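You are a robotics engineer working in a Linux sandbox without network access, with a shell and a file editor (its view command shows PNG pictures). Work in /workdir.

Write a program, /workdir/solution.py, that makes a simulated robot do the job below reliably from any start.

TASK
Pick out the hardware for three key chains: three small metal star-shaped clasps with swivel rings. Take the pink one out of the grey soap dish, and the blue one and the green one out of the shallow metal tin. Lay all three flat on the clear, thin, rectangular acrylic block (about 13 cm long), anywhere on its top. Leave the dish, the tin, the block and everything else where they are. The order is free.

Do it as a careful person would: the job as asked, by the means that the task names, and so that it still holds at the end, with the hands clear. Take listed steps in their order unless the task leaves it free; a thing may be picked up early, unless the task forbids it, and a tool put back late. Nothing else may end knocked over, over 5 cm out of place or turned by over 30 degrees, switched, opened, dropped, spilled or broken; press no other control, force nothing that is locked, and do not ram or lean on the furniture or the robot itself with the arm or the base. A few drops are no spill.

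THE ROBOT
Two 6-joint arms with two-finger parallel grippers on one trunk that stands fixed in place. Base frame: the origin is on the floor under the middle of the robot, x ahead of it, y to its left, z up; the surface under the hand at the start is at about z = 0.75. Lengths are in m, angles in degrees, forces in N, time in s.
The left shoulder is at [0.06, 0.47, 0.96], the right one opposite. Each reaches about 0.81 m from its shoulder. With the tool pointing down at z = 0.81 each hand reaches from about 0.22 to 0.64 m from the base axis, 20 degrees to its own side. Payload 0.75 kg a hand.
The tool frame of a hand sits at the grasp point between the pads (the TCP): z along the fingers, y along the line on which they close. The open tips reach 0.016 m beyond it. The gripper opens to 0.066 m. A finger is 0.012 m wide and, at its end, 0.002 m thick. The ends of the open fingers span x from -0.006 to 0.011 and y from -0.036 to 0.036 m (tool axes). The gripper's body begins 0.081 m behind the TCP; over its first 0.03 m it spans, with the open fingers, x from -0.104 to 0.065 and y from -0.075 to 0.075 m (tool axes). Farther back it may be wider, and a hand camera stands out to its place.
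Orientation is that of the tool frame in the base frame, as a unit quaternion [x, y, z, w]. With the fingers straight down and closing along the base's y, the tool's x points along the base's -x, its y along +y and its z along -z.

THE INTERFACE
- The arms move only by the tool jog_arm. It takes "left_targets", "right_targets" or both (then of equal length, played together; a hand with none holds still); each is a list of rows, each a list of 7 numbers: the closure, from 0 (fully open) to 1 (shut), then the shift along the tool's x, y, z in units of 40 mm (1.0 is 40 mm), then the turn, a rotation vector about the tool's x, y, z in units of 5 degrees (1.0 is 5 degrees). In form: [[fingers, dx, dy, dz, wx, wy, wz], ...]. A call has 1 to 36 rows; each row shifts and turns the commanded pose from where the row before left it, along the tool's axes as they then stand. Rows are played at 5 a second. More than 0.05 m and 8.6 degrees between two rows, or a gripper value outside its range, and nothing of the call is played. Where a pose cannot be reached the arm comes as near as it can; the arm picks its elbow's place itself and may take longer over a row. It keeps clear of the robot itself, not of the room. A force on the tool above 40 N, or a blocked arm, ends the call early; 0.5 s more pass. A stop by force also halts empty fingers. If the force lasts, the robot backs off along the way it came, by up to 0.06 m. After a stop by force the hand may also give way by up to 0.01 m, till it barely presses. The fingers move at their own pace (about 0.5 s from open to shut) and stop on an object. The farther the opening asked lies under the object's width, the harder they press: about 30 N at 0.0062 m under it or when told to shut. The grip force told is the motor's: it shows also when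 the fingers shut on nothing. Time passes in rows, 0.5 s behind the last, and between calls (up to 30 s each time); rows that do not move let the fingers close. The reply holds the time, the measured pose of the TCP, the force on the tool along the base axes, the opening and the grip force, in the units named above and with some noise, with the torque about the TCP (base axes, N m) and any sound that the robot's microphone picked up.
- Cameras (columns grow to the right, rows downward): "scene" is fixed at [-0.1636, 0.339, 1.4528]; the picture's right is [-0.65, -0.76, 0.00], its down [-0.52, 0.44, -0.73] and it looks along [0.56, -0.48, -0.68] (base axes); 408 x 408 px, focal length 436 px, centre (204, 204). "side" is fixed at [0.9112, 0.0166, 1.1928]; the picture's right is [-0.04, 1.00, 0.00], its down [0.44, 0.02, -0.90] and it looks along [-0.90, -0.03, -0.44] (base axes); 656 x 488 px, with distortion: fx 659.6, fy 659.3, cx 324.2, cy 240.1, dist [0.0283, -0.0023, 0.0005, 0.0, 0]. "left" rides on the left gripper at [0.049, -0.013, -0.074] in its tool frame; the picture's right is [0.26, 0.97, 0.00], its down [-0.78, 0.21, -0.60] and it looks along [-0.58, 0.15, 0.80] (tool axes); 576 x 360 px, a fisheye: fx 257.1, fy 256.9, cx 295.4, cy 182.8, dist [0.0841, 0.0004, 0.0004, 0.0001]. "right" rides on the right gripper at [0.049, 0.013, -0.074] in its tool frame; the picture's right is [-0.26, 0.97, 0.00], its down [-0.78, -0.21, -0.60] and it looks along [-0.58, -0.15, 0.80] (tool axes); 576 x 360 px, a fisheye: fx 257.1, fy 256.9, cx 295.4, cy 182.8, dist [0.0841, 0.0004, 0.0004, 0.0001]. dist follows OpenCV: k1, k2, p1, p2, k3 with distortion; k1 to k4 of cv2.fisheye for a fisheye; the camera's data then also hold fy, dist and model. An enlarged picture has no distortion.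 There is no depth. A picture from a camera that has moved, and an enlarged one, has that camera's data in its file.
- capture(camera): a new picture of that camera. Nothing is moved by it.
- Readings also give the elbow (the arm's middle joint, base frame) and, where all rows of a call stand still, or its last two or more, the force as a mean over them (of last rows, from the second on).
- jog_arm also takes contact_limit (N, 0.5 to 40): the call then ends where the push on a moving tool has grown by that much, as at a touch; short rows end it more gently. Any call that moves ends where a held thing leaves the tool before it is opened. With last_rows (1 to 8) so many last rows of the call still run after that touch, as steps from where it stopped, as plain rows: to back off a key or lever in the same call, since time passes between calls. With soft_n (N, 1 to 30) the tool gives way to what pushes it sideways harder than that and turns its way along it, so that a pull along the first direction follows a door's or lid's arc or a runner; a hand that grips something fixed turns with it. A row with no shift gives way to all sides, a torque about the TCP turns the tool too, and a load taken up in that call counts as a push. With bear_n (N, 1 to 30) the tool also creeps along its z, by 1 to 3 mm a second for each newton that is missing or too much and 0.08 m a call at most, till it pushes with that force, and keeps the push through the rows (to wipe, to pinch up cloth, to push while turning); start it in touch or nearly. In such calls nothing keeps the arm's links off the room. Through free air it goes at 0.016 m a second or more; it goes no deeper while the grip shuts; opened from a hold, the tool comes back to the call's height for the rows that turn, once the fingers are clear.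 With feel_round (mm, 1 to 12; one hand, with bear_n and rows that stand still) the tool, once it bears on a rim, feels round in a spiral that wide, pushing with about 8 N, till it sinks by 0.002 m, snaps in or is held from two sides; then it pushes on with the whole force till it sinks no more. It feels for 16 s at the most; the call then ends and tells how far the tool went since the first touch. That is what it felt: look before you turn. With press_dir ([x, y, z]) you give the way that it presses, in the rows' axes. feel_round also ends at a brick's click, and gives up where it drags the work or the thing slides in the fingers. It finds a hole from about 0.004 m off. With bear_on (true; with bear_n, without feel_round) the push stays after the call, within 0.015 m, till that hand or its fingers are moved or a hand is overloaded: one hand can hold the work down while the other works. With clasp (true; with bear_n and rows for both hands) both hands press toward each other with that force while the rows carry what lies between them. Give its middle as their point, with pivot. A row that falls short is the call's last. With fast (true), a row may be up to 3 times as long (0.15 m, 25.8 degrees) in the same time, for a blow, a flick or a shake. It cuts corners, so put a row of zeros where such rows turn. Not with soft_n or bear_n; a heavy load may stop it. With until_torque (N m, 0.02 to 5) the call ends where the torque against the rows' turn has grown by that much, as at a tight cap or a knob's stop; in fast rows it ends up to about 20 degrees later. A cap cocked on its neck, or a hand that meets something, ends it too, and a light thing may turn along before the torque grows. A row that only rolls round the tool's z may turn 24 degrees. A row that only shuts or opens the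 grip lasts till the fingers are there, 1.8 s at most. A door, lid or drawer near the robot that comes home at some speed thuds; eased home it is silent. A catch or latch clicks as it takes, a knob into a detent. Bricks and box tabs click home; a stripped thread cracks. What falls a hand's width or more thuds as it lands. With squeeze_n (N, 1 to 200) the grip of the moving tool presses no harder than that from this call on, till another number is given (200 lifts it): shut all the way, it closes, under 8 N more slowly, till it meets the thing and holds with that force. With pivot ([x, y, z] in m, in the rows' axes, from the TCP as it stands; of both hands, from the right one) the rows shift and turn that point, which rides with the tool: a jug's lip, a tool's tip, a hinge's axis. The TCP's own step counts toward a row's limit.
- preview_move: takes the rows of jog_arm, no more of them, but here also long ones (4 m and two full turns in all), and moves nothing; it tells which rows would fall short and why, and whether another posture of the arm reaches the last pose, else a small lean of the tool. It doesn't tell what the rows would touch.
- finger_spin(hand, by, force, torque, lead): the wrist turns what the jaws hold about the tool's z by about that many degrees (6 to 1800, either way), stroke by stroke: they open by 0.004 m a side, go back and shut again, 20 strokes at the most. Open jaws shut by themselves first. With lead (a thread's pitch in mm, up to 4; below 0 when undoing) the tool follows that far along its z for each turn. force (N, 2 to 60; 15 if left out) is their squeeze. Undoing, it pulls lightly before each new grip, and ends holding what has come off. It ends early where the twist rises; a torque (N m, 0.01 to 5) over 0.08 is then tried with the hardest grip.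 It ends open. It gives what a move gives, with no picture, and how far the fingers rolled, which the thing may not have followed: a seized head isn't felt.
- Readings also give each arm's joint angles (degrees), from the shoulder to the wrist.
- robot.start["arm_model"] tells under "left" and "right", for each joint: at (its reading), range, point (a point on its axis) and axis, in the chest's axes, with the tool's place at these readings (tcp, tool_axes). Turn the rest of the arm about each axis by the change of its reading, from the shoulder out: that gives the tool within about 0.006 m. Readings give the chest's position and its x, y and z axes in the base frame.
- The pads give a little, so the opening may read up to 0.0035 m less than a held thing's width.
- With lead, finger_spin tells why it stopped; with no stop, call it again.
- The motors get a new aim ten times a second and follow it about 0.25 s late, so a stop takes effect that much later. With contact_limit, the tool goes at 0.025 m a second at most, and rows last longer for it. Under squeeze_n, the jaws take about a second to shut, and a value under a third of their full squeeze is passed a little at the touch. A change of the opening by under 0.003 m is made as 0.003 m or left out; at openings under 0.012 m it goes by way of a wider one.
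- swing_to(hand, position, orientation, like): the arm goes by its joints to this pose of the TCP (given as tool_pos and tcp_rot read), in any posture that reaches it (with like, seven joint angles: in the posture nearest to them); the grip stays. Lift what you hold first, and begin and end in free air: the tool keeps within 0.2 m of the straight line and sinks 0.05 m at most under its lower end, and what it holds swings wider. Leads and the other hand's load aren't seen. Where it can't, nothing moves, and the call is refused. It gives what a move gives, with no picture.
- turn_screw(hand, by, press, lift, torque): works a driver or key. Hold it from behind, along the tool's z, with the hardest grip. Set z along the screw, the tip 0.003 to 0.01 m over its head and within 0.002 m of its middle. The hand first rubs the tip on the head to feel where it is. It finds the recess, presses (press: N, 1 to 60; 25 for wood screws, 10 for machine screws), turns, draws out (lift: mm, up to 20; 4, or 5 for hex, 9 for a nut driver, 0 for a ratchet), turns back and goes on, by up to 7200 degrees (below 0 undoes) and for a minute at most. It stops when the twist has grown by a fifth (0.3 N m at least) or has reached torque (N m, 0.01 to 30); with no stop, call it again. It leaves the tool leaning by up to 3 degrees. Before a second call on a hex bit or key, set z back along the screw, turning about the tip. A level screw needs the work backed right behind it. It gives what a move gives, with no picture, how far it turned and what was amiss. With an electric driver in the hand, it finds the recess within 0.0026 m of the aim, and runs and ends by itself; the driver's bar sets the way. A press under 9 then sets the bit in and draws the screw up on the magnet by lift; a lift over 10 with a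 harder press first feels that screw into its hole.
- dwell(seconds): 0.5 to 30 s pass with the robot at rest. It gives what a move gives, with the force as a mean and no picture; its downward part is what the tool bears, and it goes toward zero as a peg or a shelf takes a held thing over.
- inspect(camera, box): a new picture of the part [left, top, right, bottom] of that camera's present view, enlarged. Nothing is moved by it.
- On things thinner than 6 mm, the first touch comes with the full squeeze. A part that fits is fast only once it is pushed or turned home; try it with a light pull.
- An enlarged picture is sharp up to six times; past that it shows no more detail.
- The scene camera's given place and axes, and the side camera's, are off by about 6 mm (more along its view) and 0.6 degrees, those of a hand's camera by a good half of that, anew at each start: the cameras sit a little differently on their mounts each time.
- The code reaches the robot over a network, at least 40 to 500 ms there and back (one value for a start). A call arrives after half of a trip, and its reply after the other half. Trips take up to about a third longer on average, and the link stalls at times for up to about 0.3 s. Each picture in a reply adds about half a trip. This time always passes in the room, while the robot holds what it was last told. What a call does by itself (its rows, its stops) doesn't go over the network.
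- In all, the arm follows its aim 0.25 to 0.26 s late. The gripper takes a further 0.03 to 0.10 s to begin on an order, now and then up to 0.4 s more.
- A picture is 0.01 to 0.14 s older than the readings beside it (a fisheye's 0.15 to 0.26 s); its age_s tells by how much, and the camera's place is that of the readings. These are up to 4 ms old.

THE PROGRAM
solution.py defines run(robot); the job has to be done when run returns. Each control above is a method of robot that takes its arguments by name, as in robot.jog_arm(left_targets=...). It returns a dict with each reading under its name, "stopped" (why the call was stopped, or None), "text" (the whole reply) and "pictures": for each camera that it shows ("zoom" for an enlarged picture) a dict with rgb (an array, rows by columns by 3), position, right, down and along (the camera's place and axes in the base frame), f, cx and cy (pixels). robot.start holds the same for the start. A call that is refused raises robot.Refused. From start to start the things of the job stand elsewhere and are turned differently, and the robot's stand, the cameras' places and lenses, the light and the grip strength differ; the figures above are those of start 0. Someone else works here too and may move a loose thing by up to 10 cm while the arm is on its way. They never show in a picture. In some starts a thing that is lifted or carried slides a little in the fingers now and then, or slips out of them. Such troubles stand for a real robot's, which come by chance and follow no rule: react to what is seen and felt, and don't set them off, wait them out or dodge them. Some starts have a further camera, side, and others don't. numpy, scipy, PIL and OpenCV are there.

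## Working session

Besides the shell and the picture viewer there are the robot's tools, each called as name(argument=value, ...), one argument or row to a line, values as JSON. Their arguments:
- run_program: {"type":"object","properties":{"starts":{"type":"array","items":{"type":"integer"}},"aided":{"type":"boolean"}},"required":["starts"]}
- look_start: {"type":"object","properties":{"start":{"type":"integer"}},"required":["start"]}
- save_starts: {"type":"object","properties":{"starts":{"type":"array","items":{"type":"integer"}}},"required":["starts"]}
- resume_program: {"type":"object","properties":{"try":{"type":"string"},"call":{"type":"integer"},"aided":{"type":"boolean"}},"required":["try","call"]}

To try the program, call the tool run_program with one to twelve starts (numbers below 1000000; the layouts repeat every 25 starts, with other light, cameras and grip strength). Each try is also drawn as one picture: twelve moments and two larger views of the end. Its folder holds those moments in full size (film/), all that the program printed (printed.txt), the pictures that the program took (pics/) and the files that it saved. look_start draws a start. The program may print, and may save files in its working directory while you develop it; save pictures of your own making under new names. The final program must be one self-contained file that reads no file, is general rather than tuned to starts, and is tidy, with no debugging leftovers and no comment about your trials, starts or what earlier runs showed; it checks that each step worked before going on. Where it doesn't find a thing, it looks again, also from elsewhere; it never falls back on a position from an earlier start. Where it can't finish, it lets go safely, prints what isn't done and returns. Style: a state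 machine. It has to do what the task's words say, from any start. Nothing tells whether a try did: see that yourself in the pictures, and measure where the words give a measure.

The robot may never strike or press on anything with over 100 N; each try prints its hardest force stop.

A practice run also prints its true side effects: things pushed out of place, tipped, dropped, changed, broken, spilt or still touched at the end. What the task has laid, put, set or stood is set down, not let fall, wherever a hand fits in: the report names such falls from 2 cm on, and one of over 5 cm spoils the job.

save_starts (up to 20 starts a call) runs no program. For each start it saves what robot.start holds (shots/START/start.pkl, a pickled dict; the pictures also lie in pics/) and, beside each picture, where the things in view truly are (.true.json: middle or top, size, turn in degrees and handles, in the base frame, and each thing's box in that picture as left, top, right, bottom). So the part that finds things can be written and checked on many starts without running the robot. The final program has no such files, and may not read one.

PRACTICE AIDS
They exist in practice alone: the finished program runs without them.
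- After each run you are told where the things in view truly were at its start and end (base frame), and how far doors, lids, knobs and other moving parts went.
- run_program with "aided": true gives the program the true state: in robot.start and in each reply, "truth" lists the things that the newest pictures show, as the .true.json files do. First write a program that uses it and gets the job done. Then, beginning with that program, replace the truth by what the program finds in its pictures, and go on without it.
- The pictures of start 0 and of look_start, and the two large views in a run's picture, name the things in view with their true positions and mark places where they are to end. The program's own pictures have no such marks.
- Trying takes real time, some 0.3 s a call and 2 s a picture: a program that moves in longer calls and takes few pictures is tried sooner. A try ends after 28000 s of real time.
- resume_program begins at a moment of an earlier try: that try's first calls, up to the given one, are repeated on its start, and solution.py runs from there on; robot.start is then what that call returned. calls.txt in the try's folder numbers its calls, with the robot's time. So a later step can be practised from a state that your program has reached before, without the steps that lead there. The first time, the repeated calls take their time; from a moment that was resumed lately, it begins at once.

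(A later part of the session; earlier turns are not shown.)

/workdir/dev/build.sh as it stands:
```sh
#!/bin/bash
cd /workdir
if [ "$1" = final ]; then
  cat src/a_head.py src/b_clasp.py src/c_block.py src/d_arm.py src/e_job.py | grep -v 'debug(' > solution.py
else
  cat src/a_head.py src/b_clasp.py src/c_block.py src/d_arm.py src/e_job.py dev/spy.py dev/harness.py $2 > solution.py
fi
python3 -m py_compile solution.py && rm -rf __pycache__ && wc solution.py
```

```bash
cd /workdir; dev/build.sh final; sed -n 1,420p solution.py
```

```text
 1134  6332 52960 solution.py
"""Lay the pink, blue and green star clasps flat on the clear acrylic block.

The arms are soft and their readings are off by some millimetres and degrees, so each
fine move is steered by the hand's own camera, which is calibrated on the fingertips.
Lengths are in metres and angles in radians unless a name or a comment says otherwise.
"""
from dataclasses import dataclass

import cv2
import numpy as np
from scipy.ndimage import map_coordinates
from scipy.optimize import least_squares
from scipy.spatial.transform import Rotation

MM = 0.001
DEG = np.pi / 180
UP = np.array([0.0, 0.0, 1.0])

TABLE_Z = 0.75
BLOCK_HALF = np.array([62.0, 24.5]) * MM
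BLOCK_HEIGHT = 9 * MM
WIRE_RADIUS = 1.3 * MM

FULL_OPENING = 0.066
FINGER_END = np.array([3.2, 0.0, 16.0]) * MM     # midway between the fingers' ends, tool frame
FINGER_HALF_WIDTH = 4.8 * MM
FINGERS_DOWN = Rotation.from_quat([0, 1, 0, 0])

ORDER = ("blue", "green", "pink")
MAX_TRIES = 12                  # for each clasp
GOOD_LIKENESS = 0.62
CLIPPED = 252                   # pixel level
TRAVEL_Z = TABLE_Z + 0.22       # the fingers' ends pass over everything at this height
GRIP_GAP = 5.5 * MM             # beside the star before closing, on each side
RELEASE_GAP = 3.5 * MM
LEAST_HOLD = 10 * MM            # narrower than this, the fingers hold nothing or a mere wire
SQUEEZE = 12                    # N
CARRY_HEIGHT = 28 * MM          # just over the rims, so that a clasp that slips does not fall far

# Spots on the table to look at, each with a turn of the hand; those near the robot come first.
LOOKOUTS = [(np.array([x, y]), yaw * DEG)
            for x, yaw in ((0.32, 0), (0.45, 0), (0.3, 180)) for y in (0.18, -0.18, 0.0, 0.36, -0.36)]


# ---------------------------------------------------------------- geometry

def wrap(angle):
    return (angle + np.pi) % (2 * np.pi) - np.pi


def heading(angle):
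    return np.array([np.cos(angle), np.sin(angle), 0.0])


def bearing(vector):
    return np.arctan2(vector[1], vector[0])


def turned(yaw):
    return Rotation.from_rotvec(yaw * UP)


def tool_yaw(rotation):
    """The turn of a downward tool about the vertical."""
    x, y, z, w = (rotation * FINGERS_DOWN.inv()).as_quat()
    return wrap(2 * np.arctan2(z, w))


def tool_lean(rotation):
    """The rotation vector that tips a tool from straight down to where it points."""
    return (rotation * (turned(tool_yaw(rotation)) * FINGERS_DOWN).inv()).as_rotvec()


def tool_rotation(yaw, lean):
    return Rotation.from_rotvec(lean) * turned(yaw) * FINGERS_DOWN


def flat(points):
    """Points of the xy plane as points in space."""
    return np.insert(np.asarray(points, float), 2, 0.0, axis=-1)


def sample(image, pixels):
    return map_coordinates(image, [pixels[..., 1], pixels[..., 0]], order=1, mode="nearest")


def blur(image, sigma):
    return cv2.GaussianBlur(image.astype(np.float32), (0, 0), sigma)


def washed_out(picture):
    """The share of a picture in which a colour is clipped."""
    return (picture["rgb"].max(2) >= CLIPPED).mean()


def unclipped(rgb):
    """A picture with its clipped colours made up from the others, as for the bright background."""
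    light = rgb.astype(np.float32) + 1e-3
    whole = light[light.max(2) < CLIPPED]
    bright = whole[whole.max(1) >= np.percentile(whole.max(1), 75)]
    white = np.median(bright / bright.mean(1, keepdims=True), axis=0)
    return np.where(light < CLIPPED, light, (light / white).max(2, keepdims=True) * white)


@dataclass
class Pose:
    """A frame in space; for a clasp or the block, z is the normal of its flat side."""
    rot: Rotation
    pos: np.ndarray

    def __mul__(self, other):
        return Pose(self.rot * other.rot, self.apply(other.pos))

    def apply(self, points):
        return np.asarray(points) @ self.rot.as_matrix().T + self.pos

    def inv(self):
        return Pose(self.rot.inv(), -self.rot.inv().apply(self.pos))

    @property
    def yaw(self):
        return bearing(self.rot.apply([1, 0, 0]))

    @property
    def face_down(self):
        return self.rot.apply(UP)[2] < 0

    @property
    def leans(self):
        return abs(self.rot.apply(UP)[2]) < np.cos(15 * DEG)

    def moved_to(self, pos):
        """The same flat thing at another place, rid of any slight tilt, which is an error of the fit."""
        return Pose(self.rot, pos) if self.leans else lying(pos, self.yaw, self.face_down)


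def lying(pos, yaw, face_down=False):
    return Pose(turned(yaw) * Rotation.from_rotvec([np.pi * face_down, 0, 0]), np.array(pos, float))


def camera_pose(picture):
    axes = np.array([picture["right"], picture["down"], picture["along"]], float)
    return Pose(Rotation.from_matrix(axes.T), np.array(picture["position"], float))


class View:
    """A picture and the pose of its camera."""

    def __init__(self, picture, camera):
        self.picture, self.camera, self.rgb = picture, camera, unclipped(picture["rgb"])
        self.size = np.array(self.rgb.shape[1::-1])
        self.clear = np.ones(self.rgb.shape[:2], np.float32)     # 0 where a finger is in the way

    def project(self, points):
        local = (np.asarray(points) - self.camera.pos) @ self.camera.rot.as_matrix()
        side, depth = local[..., :2], local[..., 2:]
        if self.picture.get("model") == "fisheye":
            radius = np.linalg.norm(side, axis=-1, keepdims=True) + 1e-12
            angle = np.arctan2(radius, depth)
            side = side / radius * angle * np.polyval([*self.picture["dist"][::-1], 1], angle ** 2)
        else:
            side = side / np.maximum(depth, 1e-6)
        focal = [self.picture["f"], self.picture.get("fy", self.picture["f"])]
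        return side * focal + [self.picture["cx"], self.picture["cy"]]

    def shows(self, pixels):
        return np.all((pixels >= 0) & (pixels <= self.size - 1), axis=-1)

    def hide(self, corners):
        cv2.fillConvexPoly(self.clear, cv2.convexHull(np.round(self.project(corners)).astype(np.int32)), 0)

    def pixels_per_metre(self, point):
        return self.picture["f"] / np.linalg.norm(point - self.camera.pos)

    def plan_pixels(self, plane, half, step):
        """Pixels of a square grid about a plane's origin; columns follow its x, rows its y."""
        ticks = np.arange(-round(half / step), round(half / step) + 1) * step
        return self.project(plane.apply(flat(np.stack(np.meshgrid(ticks, ticks), -1)))).astype(np.float32)


def onto_plane(view, pose, height):
    """A flat thing's pose, moved along its line of sight to a known height."""
    ray = pose.pos - view.camera.pos
    return pose.moved_to(view.camera.pos + ray * (height - view.camera.pos[2]) / ray[2])


# ---------------------------------------------------------------- fingertips

def finger_outline(opening, side, length):
    """The corners of a finger's outline as the hand camera sees it, up to a length from its end."""
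    middle = FINGER_END + [0, side * (opening / 2 - 0.2 * MM), 0]
    near, far = middle + [FINGER_HALF_WIDTH, 0, 0], middle - [FINGER_HALF_WIDTH, 0, 0]
    outer = near + [0, side * 2.5 * MM, 0]
    return np.array([far + length * np.array([-0.358, side * 0.1, -1]), far, near,
                     outer, outer + length * np.array([0.2, side * 0.425, -1])])


def finger_edges(opening):
    """Points on the fingers' outline, with its direction there and their side."""
    points, directions, sides = [], [], []
    for side in (-1, 1):
        corners = finger_outline(opening, side, 12 * MM)
        for a, b in corners[[[0, 1], [1, 2], [3, 4]]]:
            for share in np.linspace(0.12, 0.88, 8):
                points.append(a + (b - a) * share)
                directions.append(b - a)
                sides.append(side)
    return np.array(points), np.array(directions), np.array(sides)


def fit_fingers(view, opening):
    """How far the fingers seem shifted in a view given in the tool frame, and how well they stand out."""
    light = np.log(blur(view.rgb.mean(2), 0.7) + 20)
    points, directions, sides = finger_edges(opening)
    along = view.project(points + 1e-3 * directions) - view.project(points)
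    outward = along[:, ::-1] * [1, -1] * (sides / np.linalg.norm(along, axis=1))[:, None]
    shifts = np.mgrid[-9:9.1:0.5, -9:9.1:0.5, -9:9.1:1.5].reshape(3, -1).T * MM

    def contrast(pixels):
        return sample(light, pixels + 3 * outward) - sample(light, pixels - 3 * outward)

    shift = shifts[np.clip(contrast(view.project(points + shifts[:, None])), -0.8, 0.8).mean(1).argmax()]
    for reach in (6, 4, 3):
        pixels, steps = view.project(points + shift), np.arange(-reach, reach, 0.25)
        profiles = sample(light, pixels[:, None] + outward[:, None] * steps[:, None])
        edges = pixels + outward * steps[np.gradient(profiles, axis=1).argmax(1), None]
        shift = least_squares(lambda s: ((view.project(points + s) - edges) * outward).sum(1),
                              shift, loss="cauchy", x_scale=MM).x
    return shift, np.percentile(contrast(view.project(points + shift)), 15)


# ---------------------------------------------------------------- clasps

class Grip:
    """A way to take a clasp: the fingers' middle, the direction of their closing and the width between them."""

    def __init__(self, middle, degrees, width, risk=0.0):
        self.pose, self.width, self.risk = lying(flat(middle) * MM, degrees * DEG), width * MM, risk

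    def slope(self, clasp):
        """How much higher one finger meets a leaning clasp than the other."""
        return self.width * abs((clasp * self.pose).rot.apply([1, 0, 0])[2])

    def on(self, clasp):
        """The grip's place in the room, level with the lower of the two points that the fingers meet."""
        pose = clasp * self.pose
        return lying(pose.pos - self.slope(clasp) / 2 * UP, pose.yaw)


class Shape:
    """The outline of a clasp, given in mm with the star's middle at the origin and the ring toward +x.

    Its grips go from a notch of the star to the tip opposite, or lengthwise.
    """
    STEP = 0.25 * MM
    HALF = 35 * MM

    def __init__(self, frame, gate, barrel, ring, grips):
        circle = [ring + 5.6 * heading(a)[:2] for a in np.linspace(0, 2 * np.pi, 25)]
        ticks = np.arange(-140, 141) * self.STEP
        grid = np.stack(np.meshgrid(ticks, ticks), -1)
        gap = np.full(grid.shape[:2], np.inf)
        for line, radius in ((frame, 1.25), (gate, 1.0), (barrel, 2.1), (circle, 0.95)):
            line = np.array(line, float) * MM
            for a, b in zip(line, line[1:]):
                share = np.clip((grid - a) @ (b - a) / ((b - a) @ (b - a)), 0, 1)
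                gap = np.minimum(gap, np.linalg.norm(grid - a - share[..., None] * (b - a), axis=-1) - radius * MM)
        self.mask = np.clip(0.5 - gap / self.STEP, 0, 1).astype(np.float32)
        near = (gap < 2 * MM)[::2, ::2]
        self.points = flat(grid[::2, ::2][near])
        self.cover = blur(self.mask, 2.4)[::2, ::2][near]
        self.wire = self.points[self.cover > 0.7]
        self.hull = flat(cv2.convexHull(grid[gap < 0].astype(np.float32))[:, 0])
        self.grips = grips

    def covers(self, points):
        """For points in the clasp's frame, 1 on its wire and 0 beside it."""
        return sample(self.mask, (points + self.HALF) / self.STEP)


def star_corner(index):
    return (6.8 if index % 2 else 13.1) * heading(36 * DEG * index)[:2]


LARGE = Shape(frame=[star_corner(i) for i in range(-1, 8)] + [star_corner(i) for i in range(6, -1, -1)] + [(20, 0)],
              gate=[star_corner(i) for i in (7, 8, 9)], barrel=[(20.5, 0), (23, 0)], ring=(25.1, 0),
              grips=[Grip((-0.8, -2.1), 36, 24.9), Grip((-0.8, 2.1), 144, 24.9, risk=0.2),
                     Grip((1.7, 1.4), 72, 24.9, risk=0.2), Grip((10.9, 0), 0, 41.6, risk=0.4)])
SMALL = Shape(frame=[(-3.3, 7.7), (-3.9, 2.4), (-10.8, 0.4), (-3.9, -2.6), (-3.6, -10.2), (1.6, -4.8),
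                     (8.8, -6.8), (5.5, -1.0), (9.2, 5.8)],
              gate=[(9.2, 6.0), (2.5, 5.9), (-2.5, 7.7)], barrel=[(9, -0.6), (12.8, 0)], ring=(15.5, 0.4),
              grips=[Grip((0, 0), 105, 19), Grip((-0.5, -2), 70, 19.5, risk=0.2), Grip((5, 0.4), 0, 34, risk=0.4)])
SHAPES = {"pink": LARGE, "blue": SMALL, "green": LARGE}


def tint(rgb, colour):
    """How much more of a colour each pixel has than the picture's bright background."""
    light = blur(rgb, 0.8) + 1
    level = light.mean(2)
    white = np.median((light / level[..., None])[level >= np.median(level)], axis=0)
    red, green, blue = np.moveaxis(light / white / 160, 2, 0)
    if colour == "pink":
        return np.minimum(red - green, 2.5 * (blue - green) + 0.1)
    if colour == "green":
        return np.minimum(green - red, 1.3 * (green - blue))
    return np.minimum(blue - red, 4 * (blue - green) + 0.05)


def set_apart(rgb, wire_pixels, other_pixels):
    """A picture that is 1 on a wire and 0 around it, by the blend of colours that parts them best here."""
    light = blur(rgb, 0.8)
    wire, other = (light[tuple(np.round(pixels).astype(int).T[::-1])] for pixels in (wire_pixels, other_pixels))
    blend = np.linalg.solve(np.cov(wire.T) + np.cov(other.T) + 9 * np.eye(3), wire.mean(0) - other.mean(0))
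    low, high = np.median(other @ blend), np.median(wire @ blend)
    return (light @ blend - low) / max(high - low, 1e-6)


def fit_clasp(view, colouring, shape, guess):
    """Refine a clasp's pose, first on its tint and then free of its reflection. Gives pose and likeness, 1 at best."""
    ray = guess.pos - view.camera.pos
    ray /= np.linalg.norm(ray)
    scale = view.pixels_per_metre(guess.pos)

    def pose(x):
        return Pose(Rotation.from_rotvec(x[3:6]) * guess.rot, guess.pos + x[:3])

    x = np.array([0, 0, 0, 0, 0, 0, 1.0, 0])
    for softness, by_tint in ((1.0 * MM, True), (0.7 * MM, False), (0.5 * MM, False)):
        pixels = view.project(pose(x).apply(shape.points))
        shown = view.shows(pixels) & (sample(view.clear, pixels) > 0.99)
        points, pixels, cover = shape.points[shown], pixels[shown], shape.cover[shown]
        if shown.mean() < 0.35:
            return guess, 0.0
        level = np.percentile(sample(colouring, pixels[cover > 0.8]), 70)
        if by_tint:
            wire = colouring / max(level, 0.1)
        elif level > 0.04:
            wire = set_apart(view.rgb, pixels[cover > 0.8], pixels[cover < 0.1])
        else:
            return guess, 0.0
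        wire = blur(np.clip((wire - 0.25) / 0.5, 0, 1), softness * scale)

        def misfit(x):
            seen = sample(wire, view.project(pose(x).apply(points)))
            return np.r_[seen - x[6] * cover - x[7], x[3:5] / (5 * DEG), x[:3] @ ray / 0.02, 15 * (x[6] - 0.9)]

        x = least_squares(misfit, x, x_scale=[MM] * 3 + [0.05] * 5, max_nfev=15, ftol=1e-3).x
    seen = sample(wire, view.project(pose(x).apply(points)))
    return pose(x), np.corrcoef(seen, cover)[0, 1] * shown.mean() ** 0.25 if seen.std() > 0.05 else 0.0


def find_clasp(view, colour, near, reach, like=None):
    """The best match for a clasp within reach of a point, and its likeness.

    It may lie any way round and either side up, unless a pose is given that it must be like.
    Where nothing flat matches well, it may be leaning on a wall.
    """
    shape, colouring, step = SHAPES[colour], tint(view.rgb, colour), 0.75 * MM
    pixels = view.plan_pixels(lying(near, 0), reach + Shape.HALF, step)
    plan = cv2.remap(np.clip(colouring / 0.3, 0, 1), pixels, None, cv2.INTER_LINEAR)
    plan = blur(plan, 1) - blur(plan, 4)
    mask, side = blur(shape.mask, 3), 2 * round(Shape.HALF / step) + 1
    matches = []
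    for face_down in [like.face_down] if like else [False, True]:
        for yaw in like.yaw + np.arange(-40, 41, 8) * DEG if like else np.arange(0, 360, 8) * DEG:
            warp = lying(near, yaw, face_down).rot.as_matrix()[:2, :2] * Shape.STEP / step
            template = cv2.warpAffine(mask, np.c_[warp, side // 2 - warp.sum(1) * (len(mask) // 2)], (side, side))
            _, score, _, spot = cv2.minMaxLoc(cv2.matchTemplate(plan, template, cv2.TM_CCORR))
            offset = flat(np.array(spot) + side // 2 - len(plan) // 2) * step
            matches.append((score, lying(near + offset, yaw, face_down)))
    guesses = []
    for _, guess in sorted(matches, key=lambda match: -match[0]):
        if len(guesses) < 4 and all(np.linalg.norm(guess.pos - other.pos) > 5 * MM
                                    or (guess.rot * other.rot.inv()).magnitude() > 20 * DEG for other in guesses):
            guesses.append(guess)

    def best_fit(guesses):
        return max((fit_clasp(view, colouring, shape, guess) for guess in guesses), key=lambda fit: fit[1])

    pose, likeness = best_fit(guesses + ([like] if like else []))
    if 0.4 < likeness < 0.85:
        tilts = [Rotation.from_rotvec(35 * DEG * heading(way)) for way in np.arange(0, 360, 60) * DEG]
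        leaning = best_fit([Pose(tilt * pose.rot, pose.pos) for tilt in tilts])
        if leaning[1] > max(likeness + 0.06, 0.75):
            return leaning
    return pose, likeness


def crowding(view, shape, pose, grip):
    """How much the places for a grip's fingers differ from the floor under the clasp, as walls and things do."""
    light = np.log(blur(view.rgb, 1) + 20)

    def colours(points):
        pixels = view.project(pose.apply(points))
        return np.stack([sample(channel, pixels) for channel in np.moveaxis(light, 2, 0)], -1)

    floor = np.median(colours(shape.points[shape.cover < 0.05]), axis=0)
    outward, across = np.mgrid[4:24, -6:7].reshape(2, -1) * MM
    worst = 0.0
    for side in (-1, 1):
        points = grip.pose.apply(flat(np.c_[side * (grip.width / 2 + outward), across]))
        free = np.linalg.norm(points[:, None] - shape.wire[::4], axis=-1).min(1) > 2.5 * MM
        weights = free * np.exp(-outward / 0.012)
        worst = max(worst, np.average(((colours(points) - floor) ** 2).sum(1), weights=weights))
    return np.sqrt(worst)


# ---------------------------------------------------------------- the block

def cloth_plan(view, plane, half):
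    """A plan in millimetre steps: brightness, redness, and where it shows bare cloth or clear acrylic."""
    pixels = view.plan_pixels(plane, half, MM)
    light = cv2.remap(np.log(blur(view.rgb, 0.8) + 10), pixels, None, cv2.INTER_LINEAR)
    bright, hue = light.mean(2), light[..., ::2] - light[..., 1:2]
    bare = view.shows(pixels)
    bare &= bright > np.percentile(bright[bare], 85) - 0.45
    bare &= cv2.erode(cv2.dilate(bare.astype(np.uint8), np.ones((7, 7))), np.ones((13, 13))) > 0    # off wide shadows
    bare &= np.linalg.norm(blur(hue, 0.7) - np.median(hue[bare], axis=0), axis=-1) < 0.055
    return np.stack([bright, hue[..., 0], cv2.erode(bare.astype(np.float32), np.ones((3, 3)))], -1)
```

```bash
cd /workdir; sed -n 420,800p solution.py
```

```text
def upright_edges(plan):
    """Two signs of an acrylic edge along a plan's columns, each up to 1: a step in redness, and a thin line."""
    bright, red, bare = np.moveaxis(plan, 2, 0).copy()
    inner = cv2.erode(bare, np.ones((1, 5)))

    def smooth(image, sigma):
        weight, total = (cv2.GaussianBlur(part, (0, 0), sigma, sigmaY=4) for part in (bare, image * bare))
        return total / (weight + 1e-6)

    def against_noise(signal, floor):
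        return inner * signal / np.hypot(signal, max(4 * np.median(np.abs(signal[inner > 0.5])), floor))

    step = against_noise(np.gradient(smooth(red, 1.2) - smooth(red, 3.5), axis=1), 3e-4)
    line = against_noise(smooth(bright, 0.7) - smooth(bright, 1.6), 1e-3) ** 2
    return step, cv2.GaussianBlur(line, (3, 1), 1) - 0.3 * inner


def side_supports(plan, camera, half, offsets):
    """The length of edge seen on the two sides that lie across a plan's x axis, for each place of the block.

    It is given twice: for a block that looks redder than the cloth, and for one that looks paler, as in glare.
    """
    length, middle = 2 * round(half[1] - 3) + 1, len(plan) // 2
    step, line = (cv2.blur(sign, (1, length))[offsets + middle] * length for sign in upright_edges(plan))
    supports = []
    for side in (-1, 1):
        top = offsets + side * half[0]
        foot = top + side * np.maximum(side * (camera[0] - top), 0) * BLOCK_HEIGHT / (camera[2] * MM + BLOCK_HEIGHT)
        top, foot = (np.round(edge).astype(int) + middle for edge in (top, foot))
        supports.append([(line[:, top] + line[:, foot]) / 2 - redder * side * step[:, foot] for redder in (1, -1)])
    return np.array(supports)


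def match_block(view, guess, reach, yaws, pull=0.0):
    """The best match for the block's top near a guess, and the length of edge (mm) seen on each of its sides.

    The pull, in mm of edge per mm squared, keeps it at the guess where the sides in view leave it free.
    """
    offsets = np.arange(-round(reach / MM), round(reach / MM) + 1)
    plan = cloth_plan(view, guess, reach + 0.075)
    best = (-np.inf,)
    for yaw in yaws:
        plane, middle = guess * lying([0, 0, 0], yaw), len(plan) // 2
        camera = plane.inv().apply(view.camera.pos) / MM
        square = cv2.warpAffine(plan, cv2.getRotationMatrix2D((middle, middle), yaw / DEG, 1), plan.shape[:2])
        ends = side_supports(square, camera, BLOCK_HALF / MM, offsets)
        flanks = side_supports(square.swapaxes(0, 1), camera[[1, 0, 2]], BLOCK_HALF[::-1] / MM, offsets).swapaxes(2, 3)
        score = 1.5 * ends.sum(0) + 0.8 * flanks.sum(0) + 0.4 * flanks.min(0)      # one long edge alone proves little
        score -= pull * (offsets ** 2 + offsets[:, None] ** 2)
        hue, row, column = np.unravel_index(score.argmax(), score.shape)
        if score.max() > best[0]:
            best = (score.max(), plane * lying(flat(offsets[[column, row]]) * MM, 0),
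                    np.r_[ends[:, hue, row, column], flanks[:, hue, row, column]])
    return best[1:]


def shows_flanks(sides):
    return sides[2:].min() > 25


def shows_whole_block(sides):
    """Whether both flanks and an end were seen; the other end may jut over the table's edge."""
    return shows_flanks(sides) and sides[:2].max() > 15 and sides.sum() > 140


# ---------------------------------------------------------------- arms

class Trouble(Exception):
    """A step did not work; the state machine backs off and tries again."""


class Arm:
    """One arm with its hand camera. Targets are poses of the fingers' ends in the room."""
    ENDS = Pose(Rotation.identity(), FINGER_END)
    WRIST_REACH = 0.578         # from the shoulder, with some bend left in the elbow
    HAND_LENGTH = 0.216         # from the wrist to the fingers' ends

    def __init__(self, robot, side):
        self.robot, self.side, start = robot, side, robot.start
        self.shoulder = np.add(start["chest position"], start["arm_model"][side]["point"][1])
        self.outward = np.sign(self.shoulder[1])
        self.lens = start["pictures"][side]
        self.take_readings(start)
        self.aim = self.reading
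        self.mount = self.reading.inv() * camera_pose(self.lens)
        self.finger_shift, self.finger_contrast = np.zeros(3), 0.0
        self.skew = Rotation.identity()     # turns the orientation as read into the true one
        self.skew_known = False
        self.opening = FULL_OPENING
        self.sinking_lag = 8 * MM           # how far the hand stays above its command when sinking freely

    def take_readings(self, reply):
        self.reading = Pose(Rotation.from_quat(reply[self.side + "_tcp_rot"]),
                            np.array(reply[self.side + "_tool_pos"], float))
        self.width = reply[self.side + "_width"]

    @property
    def tool(self):
        return Pose(self.skew * self.reading.rot, self.reading.pos)

    @property
    def ends(self):
        return self.tool * self.ENDS

    @property
    def camera(self):
        return self.tool * Pose(self.mount.rot, self.mount.pos - self.finger_shift)

    @property
    def lag(self):
        return self.reading.pos[2] - self.aim.pos[2]

    def wrist_angle(self, yaw, pos):
        return wrap(yaw - bearing(pos - self.shoulder))

    def wrist_allows(self, yaw, pos):
        return abs(self.wrist_angle(yaw - self.skew.as_rotvec()[2], pos)) < (160 if self.skew_known else 150) * DEG

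    def lean_needed(self, pos):
        """How far the hand must lean for the wrist to stay in reach of the shoulder."""
        back = self.shoulder - pos
        span = np.linalg.norm(back)
        cosine = (span ** 2 + self.HAND_LENGTH ** 2 - self.WRIST_REACH ** 2) / (2 * span * self.HAND_LENGTH)
        return max(np.arccos(back[2] / span) - np.arccos(np.clip(cosine, -1, 1)), 0.0)

    def hinge(self, pos):
        return heading(bearing(pos - self.shoulder) - np.pi / 2)

    def target(self, pos, yaw):
        """Fingers down at a place, leaning outward only as far as the reach asks."""
        return Pose(tool_rotation(yaw, self.lean_needed(pos) * self.hinge(pos)), np.array(pos, float))

    def drive(self, goal, hold=0, **options):
        """Take the commanded TCP pose to a goal, turning the way that the wrist allows."""
        begin, height = self.aim, self.reading.pos[2]
        yaw, lean = tool_yaw(begin.rot), tool_lean(begin.rot)
        shift, tip = goal.pos - begin.pos, tool_lean(goal.rot) - lean
        spin = (self.wrist_angle(tool_yaw(goal.rot), goal.pos) - self.wrist_angle(yaw, begin.pos)
                + wrap(bearing(goal.pos - self.shoulder) - bearing(begin.pos - self.shoulder)))
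        count = int(max(np.linalg.norm(shift) / 0.025, (abs(spin) + np.linalg.norm(tip)) / (8 * DEG))) + 1
        poses = [Pose(tool_rotation(yaw + share * spin, lean + share * tip), begin.pos + share * shift)
                 for share in np.linspace(0, 1, count + 1)]
        poses += [goal] * hold
        steps = [a.inv() * b for a, b in zip(poses, poses[1:])]
        rows = [np.r_[1 - self.opening / FULL_OPENING, step.pos / 0.04, step.rot.as_rotvec() / (5 * DEG)].tolist()
                for step in steps]
        for first in range(0, len(rows), 36):
            reply = self.robot.jog_arm(**{self.side + "_targets": rows[first:first + 36]}, **options)
            self.take_readings(reply)
            if reply["stopped"] or "out of reach" in reply["text"] or "would meet" in reply["text"]:
                self.aim = self.reading
                raise Trouble(f"the {self.side} arm was stopped: {reply['stopped'] or 'it cannot get there'}")
        self.aim = goal
        if height - self.reading.pos[2] > 0.06:
            self.sinking_lag = max(self.lag, 8 * MM)

    def move(self, target, hold=0):
        """Command a pose; the soft arm comes to rest within about a centimetre of it."""
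        tool = target * self.ENDS.inv()
        self.drive(Pose(self.skew.inv() * tool.rot, tool.pos), hold)

    def nudge(self, target, hold=0):
        """Add what is missing between the present pose and a target to the command."""
        tool = target * self.ENDS.inv()
        turn = self.skew.inv() * tool.rot * self.reading.rot.inv()
        self.drive(Pose(turn * self.aim.rot, self.aim.pos + tool.pos - self.reading.pos), hold)

    def settle(self, target, tolerance):
        """Work through the joints' friction until the hand is at a target; the height may be a little off."""
        for _ in range(8):
            miss = self.ends.pos - target.pos
            level = abs(miss[2]) < 3.5 * MM
            if (level and np.linalg.norm(miss[:2]) < tolerance
                    and (self.ends.rot * target.rot.inv()).magnitude() < 0.8 * DEG):
                break
            if self.lag > self.sinking_lag + 5 * MM:
                raise Trouble("the fingers have met something")
            self.nudge(Pose(target.rot, target.pos + level * miss[2] * UP))
        self.drive(self.aim, hold=1)

    def swing(self, rise):
        """Raise the command by the shoulder joint alone, which does not drag the fingers along a surface."""
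        lever = np.linalg.norm((self.aim.pos - self.shoulder)[:2])
        turn = Rotation.from_rotvec(rise / lever * self.hinge(self.aim.pos))
        self.drive(Pose(turn, self.shoulder - turn.apply(self.shoulder)) * self.aim)

    def touch_down(self, target, beyond):
        """Sink to a target, and so far beyond it at most. Tells whether the hand came to rest on something."""
        free_lag, stalled = -np.inf, False
        for _ in range(30):
            height = self.ends.pos[2]
            if height < target.pos[2] - beyond:
                break
            step = np.clip((height - target.pos[2]) / 2, 1.5 * MM, 1.5 * MM if stalled else 5 * MM)
            if stalled:
                self.swing(-step)
            else:
                self.nudge(Pose(target.rot, np.r_[target.pos[:2], height - step]))
            if height - self.ends.pos[2] > 0.55 * step:
                free_lag, stalled = max(self.lag, free_lag), False
            elif self.lag > self.sinking_lag + 4 * MM or (stalled and self.lag > free_lag + 2 * MM):
                return True
            else:
                stalled = free_lag > -np.inf
        return False

    def lift_off(self):
        self.swing(max(self.lag, 0) + 0.017)

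    def grip(self, opening):
        """Move the fingers and wait until they rest. A stop only means that the clasp has settled in them."""
        self.opening = opening
        for _ in range(5):
            before = self.width
            try:
                self.drive(self.aim, hold=4, squeeze_n=SQUEEZE)
            except Trouble:
                continue
            if abs(self.width - before) < 0.3 * MM:
                break

    def enlarge(self, box):
        """An enlarged picture. The exposure varies, so one that is washed out is taken again."""
        pictures = []
        while not pictures or (len(pictures) < 4 and washed_out(pictures[-1]) > 0.1):
            reply = self.robot.inspect(camera=self.side, box=[int(edge) for edge in box])
            pictures.append(reply["pictures"]["zoom"])
        picture = min(pictures, key=washed_out)
        self.reading = camera_pose(picture) * self.mount.inv()
        return picture

    def look(self, point, reach):
        """An enlarged view of the level square that reaches so far about a point."""
        wide = View(self.lens, self.camera)
        pixels = wide.plan_pixels(lying(point, tool_yaw(self.tool.rot)), reach, reach / 4).reshape(-1, 2)
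        low, high = np.maximum(pixels.min(0), [60, 0]), np.minimum(pixels.max(0), wide.size - [60, 0])
        if np.any(high - low < 20):
            raise Trouble("the place to look at is out of view")
        view = View(self.enlarge([*low, *high]), self.camera)
        for side in (-1, 1):
            view.hide(self.tool.apply(finger_outline(self.width, side, 0.04)))
        return view

    def calibrate_fingers(self):
        """Find where the camera truly sits relative to the open fingers."""
        wide = View(self.lens, self.mount)
        pixels = wide.project(finger_edges(self.width)[0])
        picture = self.enlarge([*(pixels.min(0) - 30), *(pixels.max(0) + 30)])
        shift, contrast = fit_fingers(View(picture, self.mount), self.width)
        if contrast > self.finger_contrast:
            self.finger_shift, self.finger_contrast = shift, contrast

    def calibrate_skew(self, sightings):
        """Find the error of the orientation readings from sightings of one still point.

        Each sighting holds the tool's reading and the point in the camera's frame. The arm's
        small shifts are read well, so only the right skew makes them all agree. Gives the
        point's place in the room, or None where they cannot be made to agree.
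        """
        camera = Pose(self.mount.rot, self.mount.pos - self.finger_shift)
        before = self.skew

        def places(x):
            skew = Rotation.from_rotvec(x[:3]) * before
            return np.array([(Pose(skew * tool.rot, tool.pos) * camera).apply(x[3] * point)
                             for tool, point in sightings])

        def misfit(x):
            spread = places(x) - places(x).mean(0)
            return np.r_[spread.ravel() / (0.7 * MM), x[:3] / (6 * DEG), (x[3] - 1) / 0.01]

        fit = least_squares(misfit, [0, 0, 0, 1], x_scale=0.01)
        if np.abs(fit.fun[:-4]).max() > 5:
            return None
        self.skew, self.skew_known = Rotation.from_rotvec(fit.x[:3]) * before, True
        return places(fit.x)[-1]



# ---------------------------------------------------------------- planning

def body_overhang(yaw):
    """How far the gripper's body stands out from the fingers on the side away from the robot."""
    return max(0.104 * np.cos(yaw), 0.075 * abs(np.sin(yaw)) + 0.02 * abs(np.cos(yaw)), -0.065 * np.cos(yaw))


def grip_yaws(arm, grip):
    """The hand's turns that close along a grip's axis, the one with the least overhang first."""
    yaws = [wrap(grip.yaw + quarter) for quarter in (np.pi / 2, -np.pi / 2)]
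    return sorted((yaw for yaw in yaws if arm.wrist_allows(yaw, grip.pos)), key=np.cos)


def edge_margin(points):
    """How far points, given in the block's frame, keep inside its top."""
    return (BLOCK_HALF - np.abs(points[..., :2])).min((-1, -2))


def straddles(block, clasp, grip):
    """Whether some of a grip's finger ends would come down on the block and some beside it."""
    spread = grip.width / 2 + GRIP_GAP + 2 * MM
    corners = grip.on(clasp).apply(flat([(x, y) for x in (-spread, spread) for y in (-7 * MM, 7 * MM)]))
    return len(set(edge_margin(block.inv().apply(corners)[:, None]) > 0)) > 1


def clearance(points, laid):
    """How far points, given in the block's frame, keep off the laid clasps; below zero within one."""
    middle, step = 250, 0.5 * MM
    taken = np.zeros((2 * middle + 1,) * 2, np.uint8)
    for colour, pose in laid.items():
        cv2.fillConvexPoly(taken, np.round(pose.apply(SHAPES[colour].hull)[:, :2] / step + middle).astype(np.int32), 1)
    distance = cv2.distanceTransform(1 - taken, cv2.DIST_L2, 5) - cv2.distanceTransform(taken, cv2.DIST_L2, 5)
    return sample(distance, points[..., :2] / step + middle).min(-1) * step


def plan_place(arm, shape, held, block, laid):
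    """Where on the block to lay a held clasp: the fingers' place in the block's frame, and their turn.

    The small clasp goes across the middle, which leaves a side for each large one. The fingers stay
    off the end toward the robot, which may jut over the table's edge and would tip, and the gripper's
    body is kept from the far side, where tall things stand.
    """
    half_gap = arm.width / 2 + RELEASE_GAP + 3 * MM
    fingers = flat([(x, y) for x in (-FINGER_HALF_WIDTH, 0, FINGER_HALF_WIDTH) for y in (-half_gap, half_gap)])
    spots = flat(np.mgrid[-56:56.1:1.5, -15:15.1:1.5].reshape(2, -1).T * MM)
    places = block.apply(spots)
    ahead = places[:, 0] - block.pos[0]
    wrist = arm.wrist_angle(tool_yaw(arm.tool.rot), arm.tool.pos)
    best_score, best = -np.inf, None
    for turn in np.arange(0, 360, 6) * DEG:
        hand, yaw = turned(turn) * FINGERS_DOWN, block.yaw + turn
        wires = spots[:, None] + hand.apply(held.apply(shape.wire[::8]))
        tips = spots[:, None] + hand.apply(fingers)
        margins = [edge_margin(wires) + 3 * MM, clearance(wires, laid), clearance(tips, laid) + 2 * MM, ahead + 37 * MM]
        off_middle = np.abs(wires[..., 0] - 3 * MM * np.cos(block.yaw))
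        if shape is SMALL:
            margins.append(19 * MM - off_middle.max(1))
        elif "blue" not in laid:
            margins.append(off_middle.min(1) - 12 * MM)
        margin = np.min(margins, axis=0)
        scores = (margin - 0.85 * np.maximum(margin - 8 * MM, 0)
                  - 0.25 * np.maximum(ahead + body_overhang(yaw) - 0.09, 0)
                  - 0.02 * np.linalg.norm(places - arm.shoulder, axis=1))
        index = scores.argmax()
        score = scores[index] - 0.0003 * abs(arm.wrist_angle(yaw, places[index]) - wrist)
        if score > best_score and arm.wrist_allows(yaw, places[index]):
            best_score, best = score, (spots[index], turn)
    return best


def lies_well(colour, pose, laid):
    """Whether a clasp, given in the block's frame, is flat, well inside its top and on none of the others."""
    wire = pose.apply(SHAPES[colour].wire)
    crossed = any(SHAPES[name].covers(other.inv().apply(wire)).sum() > 6 for name, other in laid.items())
    return edge_margin(pose.pos[None]) > 7 * MM and edge_margin(wire) > -4 * MM and not crossed and not pose.leans


# ---------------------------------------------------------------- the job

class Job:
    """The state machine: each state does one step, checks it and returns the next state."""

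    def __init__(self, robot):
        self.robot = robot
        self.left, self.right = Arm(robot, "left"), Arm(robot, "right")
        self.arm = self.left        # the arm at work; the other one is parked
        self.colour = ORDER[0]      # the clasp being worked on
        self.tries = dict.fromkeys(ORDER, 0)
        self.clasps = {}            # colour: where it was last seen
        self.laid = {}              # colour: its pose in the block's frame, for those seen to lie well
        self.block = None           # pose of the middle of the block's top
        self.block_missed = False   # it did not show under the clasp that was last carried there
        self.attempts = []          # each grip that was begun, and where the clasp then lay
        self.grasp = None           # the grip chosen
        self.repeats = 0            # how often it was tried at this place before
        self.held = None            # pose of the held clasp relative to the fingers' ends
        self.origin = None          # pose of the fingers' ends where they took it
        self.place = None           # and where they are to lay it

    def run(self):
```

```bash
cd /workdir; sed -n 800,1200p solution.py
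```

```text
    def run(self):
        last_resorts = {self.back_off: self.put_back, self.put_back: self.finish, self.finish: self.report}
        state = self.set_up
        while state:
            try:
                state = state()
            except (Trouble, self.robot.Refused) as trouble:
                print(f"{state.__name__}, {self.colour} clasp: {trouble}")
                state = last_resorts.get(state, self.back_off)

    @property
    def shape(self):
        return SHAPES[self.colour]

    # ---- moves

    def rise(self):
        ends = self.arm.ends
        if ends.pos[2] < TRAVEL_Z - 0.03:
            self.arm.move(self.arm.target(np.r_[ends.pos[:2], TRAVEL_Z], tool_yaw(ends.rot)))

    def park(self, arm):
        arm.opening = FULL_OPENING
        arm.move(arm.target(np.array([0.3, 0.38 * arm.outward, TRAVEL_Z]), 0), hold=2)

    def use_arm_for(self, pos):
        arm = min((self.left, self.right), key=lambda arm: np.linalg.norm(pos - arm.shoulder))
        if arm is not self.arm:
            self.rise()
            self.park(self.arm)
            self.arm = arm

    def convey(self, spot, yaw):
        """Bring the held clasp over a spot, keeping it low; the first steps are short, as the arm bobs then."""
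        arm, begin = self.arm, self.arm.ends.pos
        goal = np.r_[spot[:2], max(self.origin.pos[2], TABLE_Z + 3 * MM) + CARRY_HEIGHT]
        if begin[2] < goal[2] - 4 * MM:
            arm.settle(Pose(arm.ends.rot, np.r_[begin[:2], goal[2]]), 8 * MM)
        wrists = arm.wrist_angle(tool_yaw(arm.tool.rot), begin), arm.wrist_angle(yaw, goal)
        for share in np.linspace(0, 1, int(np.linalg.norm(goal - begin) / 0.028) + 2)[1:] ** 1.6:
            pos = np.r_[(begin + share * (goal - begin))[:2], goal[2]]
            arm.nudge(arm.target(pos, bearing(pos - arm.shoulder) + np.interp(share, [0, 1], wrists)))
            self.check_hold()

    def let_go(self):
        """Open the fingers a little and draw them up; what they held is noted as lying there."""
        arm = self.arm
        self.clasps[self.colour], self.held = arm.ends * self.held, None
        arm.grip(arm.width + 2 * RELEASE_GAP)
        ends = arm.ends
        if ends.pos[2] < TABLE_Z + 0.022:
            arm.lift_off()
            arm.nudge(Pose(ends.rot, ends.pos + 0.03 * UP))

    def holds(self):
        return self.held is not None and self.arm.width > LEAST_HOLD

    def check_hold(self):
        if not self.holds():
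            raise Trouble("the clasp is not in the fingers")

    # ---- looks

    def survey(self, spot, reach, yaw):
        """Look down on a spot from a height that clears everything on the table."""
        self.rise()
        self.arm.opening = FULL_OPENING
        pos = np.r_[(spot - 0.02 * heading(yaw))[:2], TRAVEL_Z]
        outward = pos - self.arm.shoulder
        pos -= np.clip(np.linalg.norm(outward) - 0.52, 0, 0.06) * heading(bearing(outward))
        self.arm.move(self.arm.target(pos, yaw), hold=2)
        return self.arm.look(spot, reach)

    def see_clasp(self, reach):
        """Renew the clasp's pose from a close look."""
        last = self.clasps[self.colour]
        pose, likeness = find_clasp(self.arm.look(last.pos, reach + Shape.HALF), self.colour, last.pos, reach, last)
        if likeness < GOOD_LIKENESS:
            raise Trouble("the clasp is not where it was")
        self.clasps[self.colour] = pose.moved_to(pose.pos)
        return self.clasps[self.colour]

    def see_held(self, view):
        """Renew the clasp's pose in the fingers, where it may have turned or slid."""
        expected = self.arm.ends * self.held
        pose, likeness = find_clasp(view, self.colour, expected.pos, 0.012, expected)
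        if likeness > GOOD_LIKENESS:
            self.held = self.arm.ends.inv() * pose

    def see_block_closely(self, view):
        """Renew the block's pose from its edges beside the fingers and the clasps on it. Tells whether it shows."""
        match, sides = match_block(view, self.block, 0.02, np.arange(-8, 9) * DEG, pull=0.3)
        outlined = sides.sum() > 90
        block, shifts = match if outlined else self.block, []
        for colour, pose in self.laid.items():
            seen, likeness = find_clasp(view, colour, (block * pose).pos, 0.015, block * pose)
            if likeness > 0.8:
                shifts.append((seen.pos - (block * pose).pos) * [1, 1, 0])
        self.block = Pose(block.rot, block.pos + np.mean(shifts or [np.zeros(3)], axis=0))
        return outlined or bool(shifts)

    def see_block(self, spot, yaw):
        """Look for the block about a spot, and then from right over it. Tells whether it was found."""
        for _ in range(3):
            if self.arm.lean_needed(spot) > 42 * DEG:
                return False
            view = self.survey(spot, 0.17, yaw)
            block, sides = match_block(view, lying(spot, 0), 0.12, np.arange(-90, 90, 3) * DEG)
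            offset, spot = np.linalg.norm(block.pos - spot), block.pos
            if offset < 0.04 or not shows_flanks(sides):
                break
        if not shows_whole_block(sides):
            return False
        view = self.arm.look(spot, 0.085)
        block, sides = match_block(view, block, 0.01, np.arange(-4, 5) * DEG)
        if not shows_whole_block(sides):
            return False
        self.block = block
        self.see_laid(view)
        return True

    def see_laid(self, view):
        """Find which clasps lie well on the block; the one handled last would be on top of the others."""
        self.laid, height = {}, self.block.pos[2] + WIRE_RADIUS
        for colour in sorted(ORDER, key=lambda colour: colour == self.colour):
            pose, likeness = find_clasp(view, colour, np.r_[self.block.pos[:2], height], 0.075)
            if likeness > GOOD_LIKENESS:
                self.clasps[colour] = onto_plane(view, pose, height)
                pose = self.block.inv() * self.clasps[colour]
                if lies_well(colour, pose, self.laid):
                    self.laid[colour] = pose

    def survey_block(self):
        """Find the block, and the clasps on it: first where it was last seen, then along the table."""
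        lookouts = sorted(LOOKOUTS, key=lambda lookout: abs(lookout[0][1]))
        for spot, yaw in ([(self.block.pos, 0.0)] if self.block else []) + lookouts:
            if self.see_block(np.r_[spot[:2], TABLE_Z + BLOCK_HEIGHT], yaw):
                return
        raise Trouble("the block was not found")

    def pick_grip(self, view):
        """Choose the grip with the most room for the fingers, shunning those that were tried at this place."""
        clasp, grips = self.clasps[self.colour], self.shape.grips
        tried = [grip for grip, pos in self.attempts if np.linalg.norm((pos - clasp.pos)[:2]) < 0.015]
        costs = [crowding(view, self.shape, clasp, grip) + grip.risk + grip.slope(clasp) / 0.015
                 + 0.8 * bool(self.block and straddles(self.block, clasp, grip))
                 + 0.5 * tried.count(grip) for grip in grips]
        self.grasp = grips[np.argmin(costs)]
        self.repeats = tried.count(self.grasp)

    def sight(self):
        """Come down over the clasp through several views, which give its place and the arm's skew."""
        arm, clasp = self.arm, self.clasps[self.colour]
        yaws = grip_yaws(arm, self.grasp.on(clasp))
        yaw = yaws[self.repeats % len(yaws)]
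        self.rise()
        arm.opening = self.grasp.width + 2 * GRIP_GAP
        arm.move(arm.target(np.r_[clasp.pos[:2], TRAVEL_Z], yaw))
        sightings = []
        for sideways, height in ((0, 0.11), (0.035, 0.075), (-0.035, 0.075), (0, 0.055), (0, 0.03)):
            arm.move(arm.target(clasp.pos + sideways * heading(yaw + np.pi / 2) + height * UP, yaw), hold=2)
            try:
                clasp = self.see_clasp(0.025 if sightings else 0.055)
                sightings.append((arm.reading, arm.camera.inv().apply(clasp.pos)))
            except Trouble:
                if not sideways:        # from the side, a wall may hide it
                    raise
        from_tool = arm.tool.inv() * clasp
        place = arm.calibrate_skew(sightings)
        if place is not None:
            self.clasps[self.colour] = (arm.tool * from_tool).moved_to(place)
        elif not arm.skew_known:
            raise Trouble("the clasp did not keep still")

    def grip_target(self, height):
        """The hand's pose above the clasp, by the half turn nearer to the present one."""
        grip, yaw = self.grasp.on(self.clasps[self.colour]), tool_yaw(self.arm.tool.rot)
        return self.arm.target(grip.pos + height * UP, yaw + wrap(2 * (grip.yaw + np.pi / 2 - yaw)) / 2)

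    # ---- states

    def set_up(self):
        """Part the arms and calibrate each camera on its fingers, against a bright background."""
        for arm in (self.left, self.right):
            self.park(arm)
        for arm in (self.left, self.right):
            for yaw in np.array([0, 20, -20, 40, -40, 60]) * DEG * arm.outward:
                arm.move(arm.target(arm.ends.pos, yaw), hold=2)
                arm.calibrate_fingers()
                if arm.finger_contrast > 0.6:
                    break
        return self.choose

    def choose(self):
        waiting = [colour for colour in ORDER if colour not in self.laid and self.tries[colour] < MAX_TRIES]
        if not waiting:
            return self.finish
        self.colour = min(waiting, key=lambda colour: self.tries[colour] // 3)     # a hard one waits for the others
        self.tries[self.colour] += 1
        return self.search

    def search(self):
        """Find the clasp: first where it was last seen, then along the table."""
        last = self.clasps.get(self.colour)
        for spot, yaw in ([(last.pos, 0.0)] if last else []) + LOOKOUTS:
            spot = np.r_[spot[:2], TABLE_Z + 8 * MM]
            self.use_arm_for(spot)
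            view = self.survey(spot, 0.15, yaw)
            pose, likeness = find_clasp(view, self.colour, spot, 0.125)
            if likeness > GOOD_LIKENESS:
                pose = onto_plane(view, pose, spot[2])
                still_leans = last and last.leans and np.linalg.norm(last.pos - pose.pos) < 0.012
                self.clasps[self.colour] = last if still_leans else pose      # a lean shows best from near by
                self.pick_grip(view)
                self.use_arm_for(pose.pos)
                if not self.arm.skew_known:
                    self.sight()
                return self.find_block
        self.tries[self.colour] += 2
        raise Trouble("the clasp was not found")

    def find_block(self):
        self.survey_block()
        return self.choose if self.colour in self.laid else self.seat

    def seat(self):
        """Set the fingers down on both sides of the star.

        Where they find no floor, as between the dish's ribs, they are brought to rest
        level with the clasp, so that they cannot close on what it lies on.
        """
        arm, beyond = self.arm, 1.5 * MM
        self.attempts.append((self.grasp, self.clasps[self.colour].pos))
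        self.sight()
        for tolerance in np.array([1.5, 2, 2.5, 3, 3]) * MM:
            arm.settle(self.grip_target(0.013), 1.5 * MM)
            self.see_clasp(0.012)
            grounded = arm.touch_down(self.grip_target(-WIRE_RADIUS), beyond)
            across, along, depth = arm.ends.inv().apply(self.grasp.on(self.see_clasp(0.012)).pos)
            if depth > 2 * MM:
                raise Trouble("something keeps the fingers from coming down")
            if not grounded and depth < -1.8 * MM:
                beyond = -MM
            elif abs(across) < tolerance and abs(along) < GRIP_GAP:
                return self.grip
            arm.lift_off()
        raise Trouble("the fingers did not come down beside the star")

    def grip(self):
        arm = self.arm
        self.held, self.origin = arm.ends.inv() * self.clasps[self.colour], arm.ends
        arm.grip(0)
        if not 0.62 * self.grasp.width < arm.width < self.grasp.width + 2 * MM:
            self.let_go()
            raise Trouble("the fingers did not close on the clasp alone")
        return self.lift

    def lift(self):
        arm = self.arm
        arm.lift_off()
        self.check_hold()
        self.see_held(arm.look(arm.ends.pos, 0.045))
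        return self.carry

    def carry(self):
        """Carry the clasp to a free place over the block, and correct that place by a look from there.

        If the block does not show there, the clasp is put back while the block is looked for anew.
        """
        arm = self.arm
        spot, turn = plan_place(arm, self.shape, self.held, self.block, self.laid)
        self.place = arm.target(self.block.apply(spot), self.block.yaw + turn)
        self.convey(self.place.pos, self.block.yaw + turn)
        for _ in range(3):
            arm.settle(Pose(self.place.rot, self.place.pos + 0.02 * UP), 3 * MM)
            self.check_hold()
            view = arm.look((self.block.pos + arm.ends.pos) / 2, 0.075)
            self.block_missed = not self.see_block_closely(view) and not self.block_missed
            if self.block_missed:
                return self.put_back
            before = self.held
            self.see_held(view)
            spot = spot + (turned(turn) * FINGERS_DOWN).apply(before.pos - self.held.pos) * [1, 1, 0]
            shift = np.linalg.norm(self.block.apply(spot) - self.place.pos)
            self.place = arm.target(self.block.apply(spot), self.block.yaw + turn)
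            if shift < 5 * MM:
                break
        return self.lay

    def lay(self):
        """Set the clasp down, let go and leave it."""
        if not self.arm.touch_down(self.place, 0.012):
            raise Trouble("there was nothing to lay the clasp on")
        self.check_hold()
        self.let_go()
        return self.check

    def check(self):
        self.survey_block()
        return self.choose

    def back_off(self):
        """After trouble, get clear of the table and go on with what is left to do."""
        if self.held and not self.holds():
            self.let_go()
        elif self.arm.ends.pos[2] < TABLE_Z + 0.03:
            self.arm.lift_off()
        if not self.held:
            return self.choose
        self.tries[self.colour] += 1
        return self.carry if self.tries[self.colour] < MAX_TRIES else self.put_back

    def put_back(self):
        """Set a clasp that cannot be laid on the block down where it was taken."""
        if self.held:
            self.convey(self.origin.pos, tool_yaw(self.origin.rot))
            self.arm.touch_down(self.origin, 0.012)
            self.let_go()
        return self.choose

    def finish(self):
        if self.held:
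            self.arm.touch_down(Pose(self.arm.ends.rot, np.r_[self.arm.ends.pos[:2], TABLE_Z]), 0.012)
            self.let_go()
        self.rise()
        self.park(self.arm)
        return self.report

    def report(self):
        missing = [colour for colour in ORDER if colour not in self.laid]
        print("Not on the block: " + ", ".join(missing) if missing else "All three clasps lie on the block.")


def run(robot):
    Job(robot).run()
```

```bash
cd /workdir; tail -c 120 src/d_arm.py | cat -A | tail -5; head -3 src/e_job.py | cat -A; grep -n "debug(" src/*.py | head -20
```

```text
e$
        self.skew, self.skew_known = Rotation.from_rotvec(fit.x[:3]) * before, True$
        return places(fit.x)[-1]$
$
$
$
# ---------------------------------------------------------------- planning$
src/e_job.py:188:        debug('  held', self.arm.width, round(likeness, 2), mm((self.arm.ends.inv() * pose * self.grasp.pose).pos), np.round((self.arm.ends.inv() * pose).rot.apply(UP)[:2] / DEG), round(wrap(2*(self.arm.ends.inv() * pose * self.grasp.pose).yaw+np.pi)/2/DEG))
src/e_job.py:201:        debug('  hover', np.round(sides), mm(block.pos - self.block.pos)[:2], round(wrap(block.yaw - self.block.yaw) / DEG), [mm(s[:2]).tolist() for s in shifts])
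src/e_job.py:212:            debug('  wide', mm(block.pos), round(block.yaw / DEG), np.round(sides))
src/e_job.py:234:                debug('  laid', colour, round(likeness, 2), mm(pose.pos[:2]), 'edge', mm(edge_margin(pose.apply(SHAPES[colour].wire))), 'clear', mm(min(clearance(pose.apply(SHAPES[colour].wire), self.laid), .1)))
src/e_job.py:255:        debug('pick', self.colour, mm(clasp.pos[:2]), round(clasp.yaw / DEG), 'down' * int(clasp.face_down), np.round(costs, 2), '->', grips.index(self.grasp))
src/e_job.py:298:            debug('fingers', arm.side, mm(arm.finger_shift), round(float(arm.finger_contrast), 2), round(yaw / DEG))
src/e_job.py:317:            if likeness < .85 and likeness > .5: debug('  search', self.colour, spot, round(likeness, 2), mm(pose.pos))
src/e_job.py:348:            debug('grip', self.colour, 'skew', dg(arm.skew), 'yaw', round(tool_yaw(arm.tool.rot) / DEG), 'miss', mm([across, along, depth]), grounded)
src/e_job.py:363:            debug('  width', arm.width)
src/e_job.py:396:            debug('  place', mm((Pose(turned(turn) * FINGERS_DOWN, spot) * self.held).pos[:2]), 'yaw', round(wrap(self.block.yaw + turn) / DEG), 'lean', round(arm.lean_needed(self.place.pos) / DEG), 'shift', mm(shift))
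```

```bash
cd /workdir; python3 - <<'E'
p='src/d_arm.py'; s=open(p).read().rstrip('\n')+'\n'; open(p,'w').write(s)
E
dev/build.sh final; awk 'length>120' solution.py; grep -n -i "debug\|spy\|truth\|open(" solution.py; grep -n -B4 "^# -----.* planning" solution.py; python3 -m pyflakes solution.py 2>&1 | head; cp solution.py /tmp/solution_final_a.py
```

```text
 1133  6332 52959 solution.py
696-        self.skew, self.skew_known = Rotation.from_rotvec(fit.x[:3]) * before, True
697-        return places(fit.x)[-1]
698-
699-
700:# ---------------------------------------------------------------- planning
python3.13: No module named pyflakes
```

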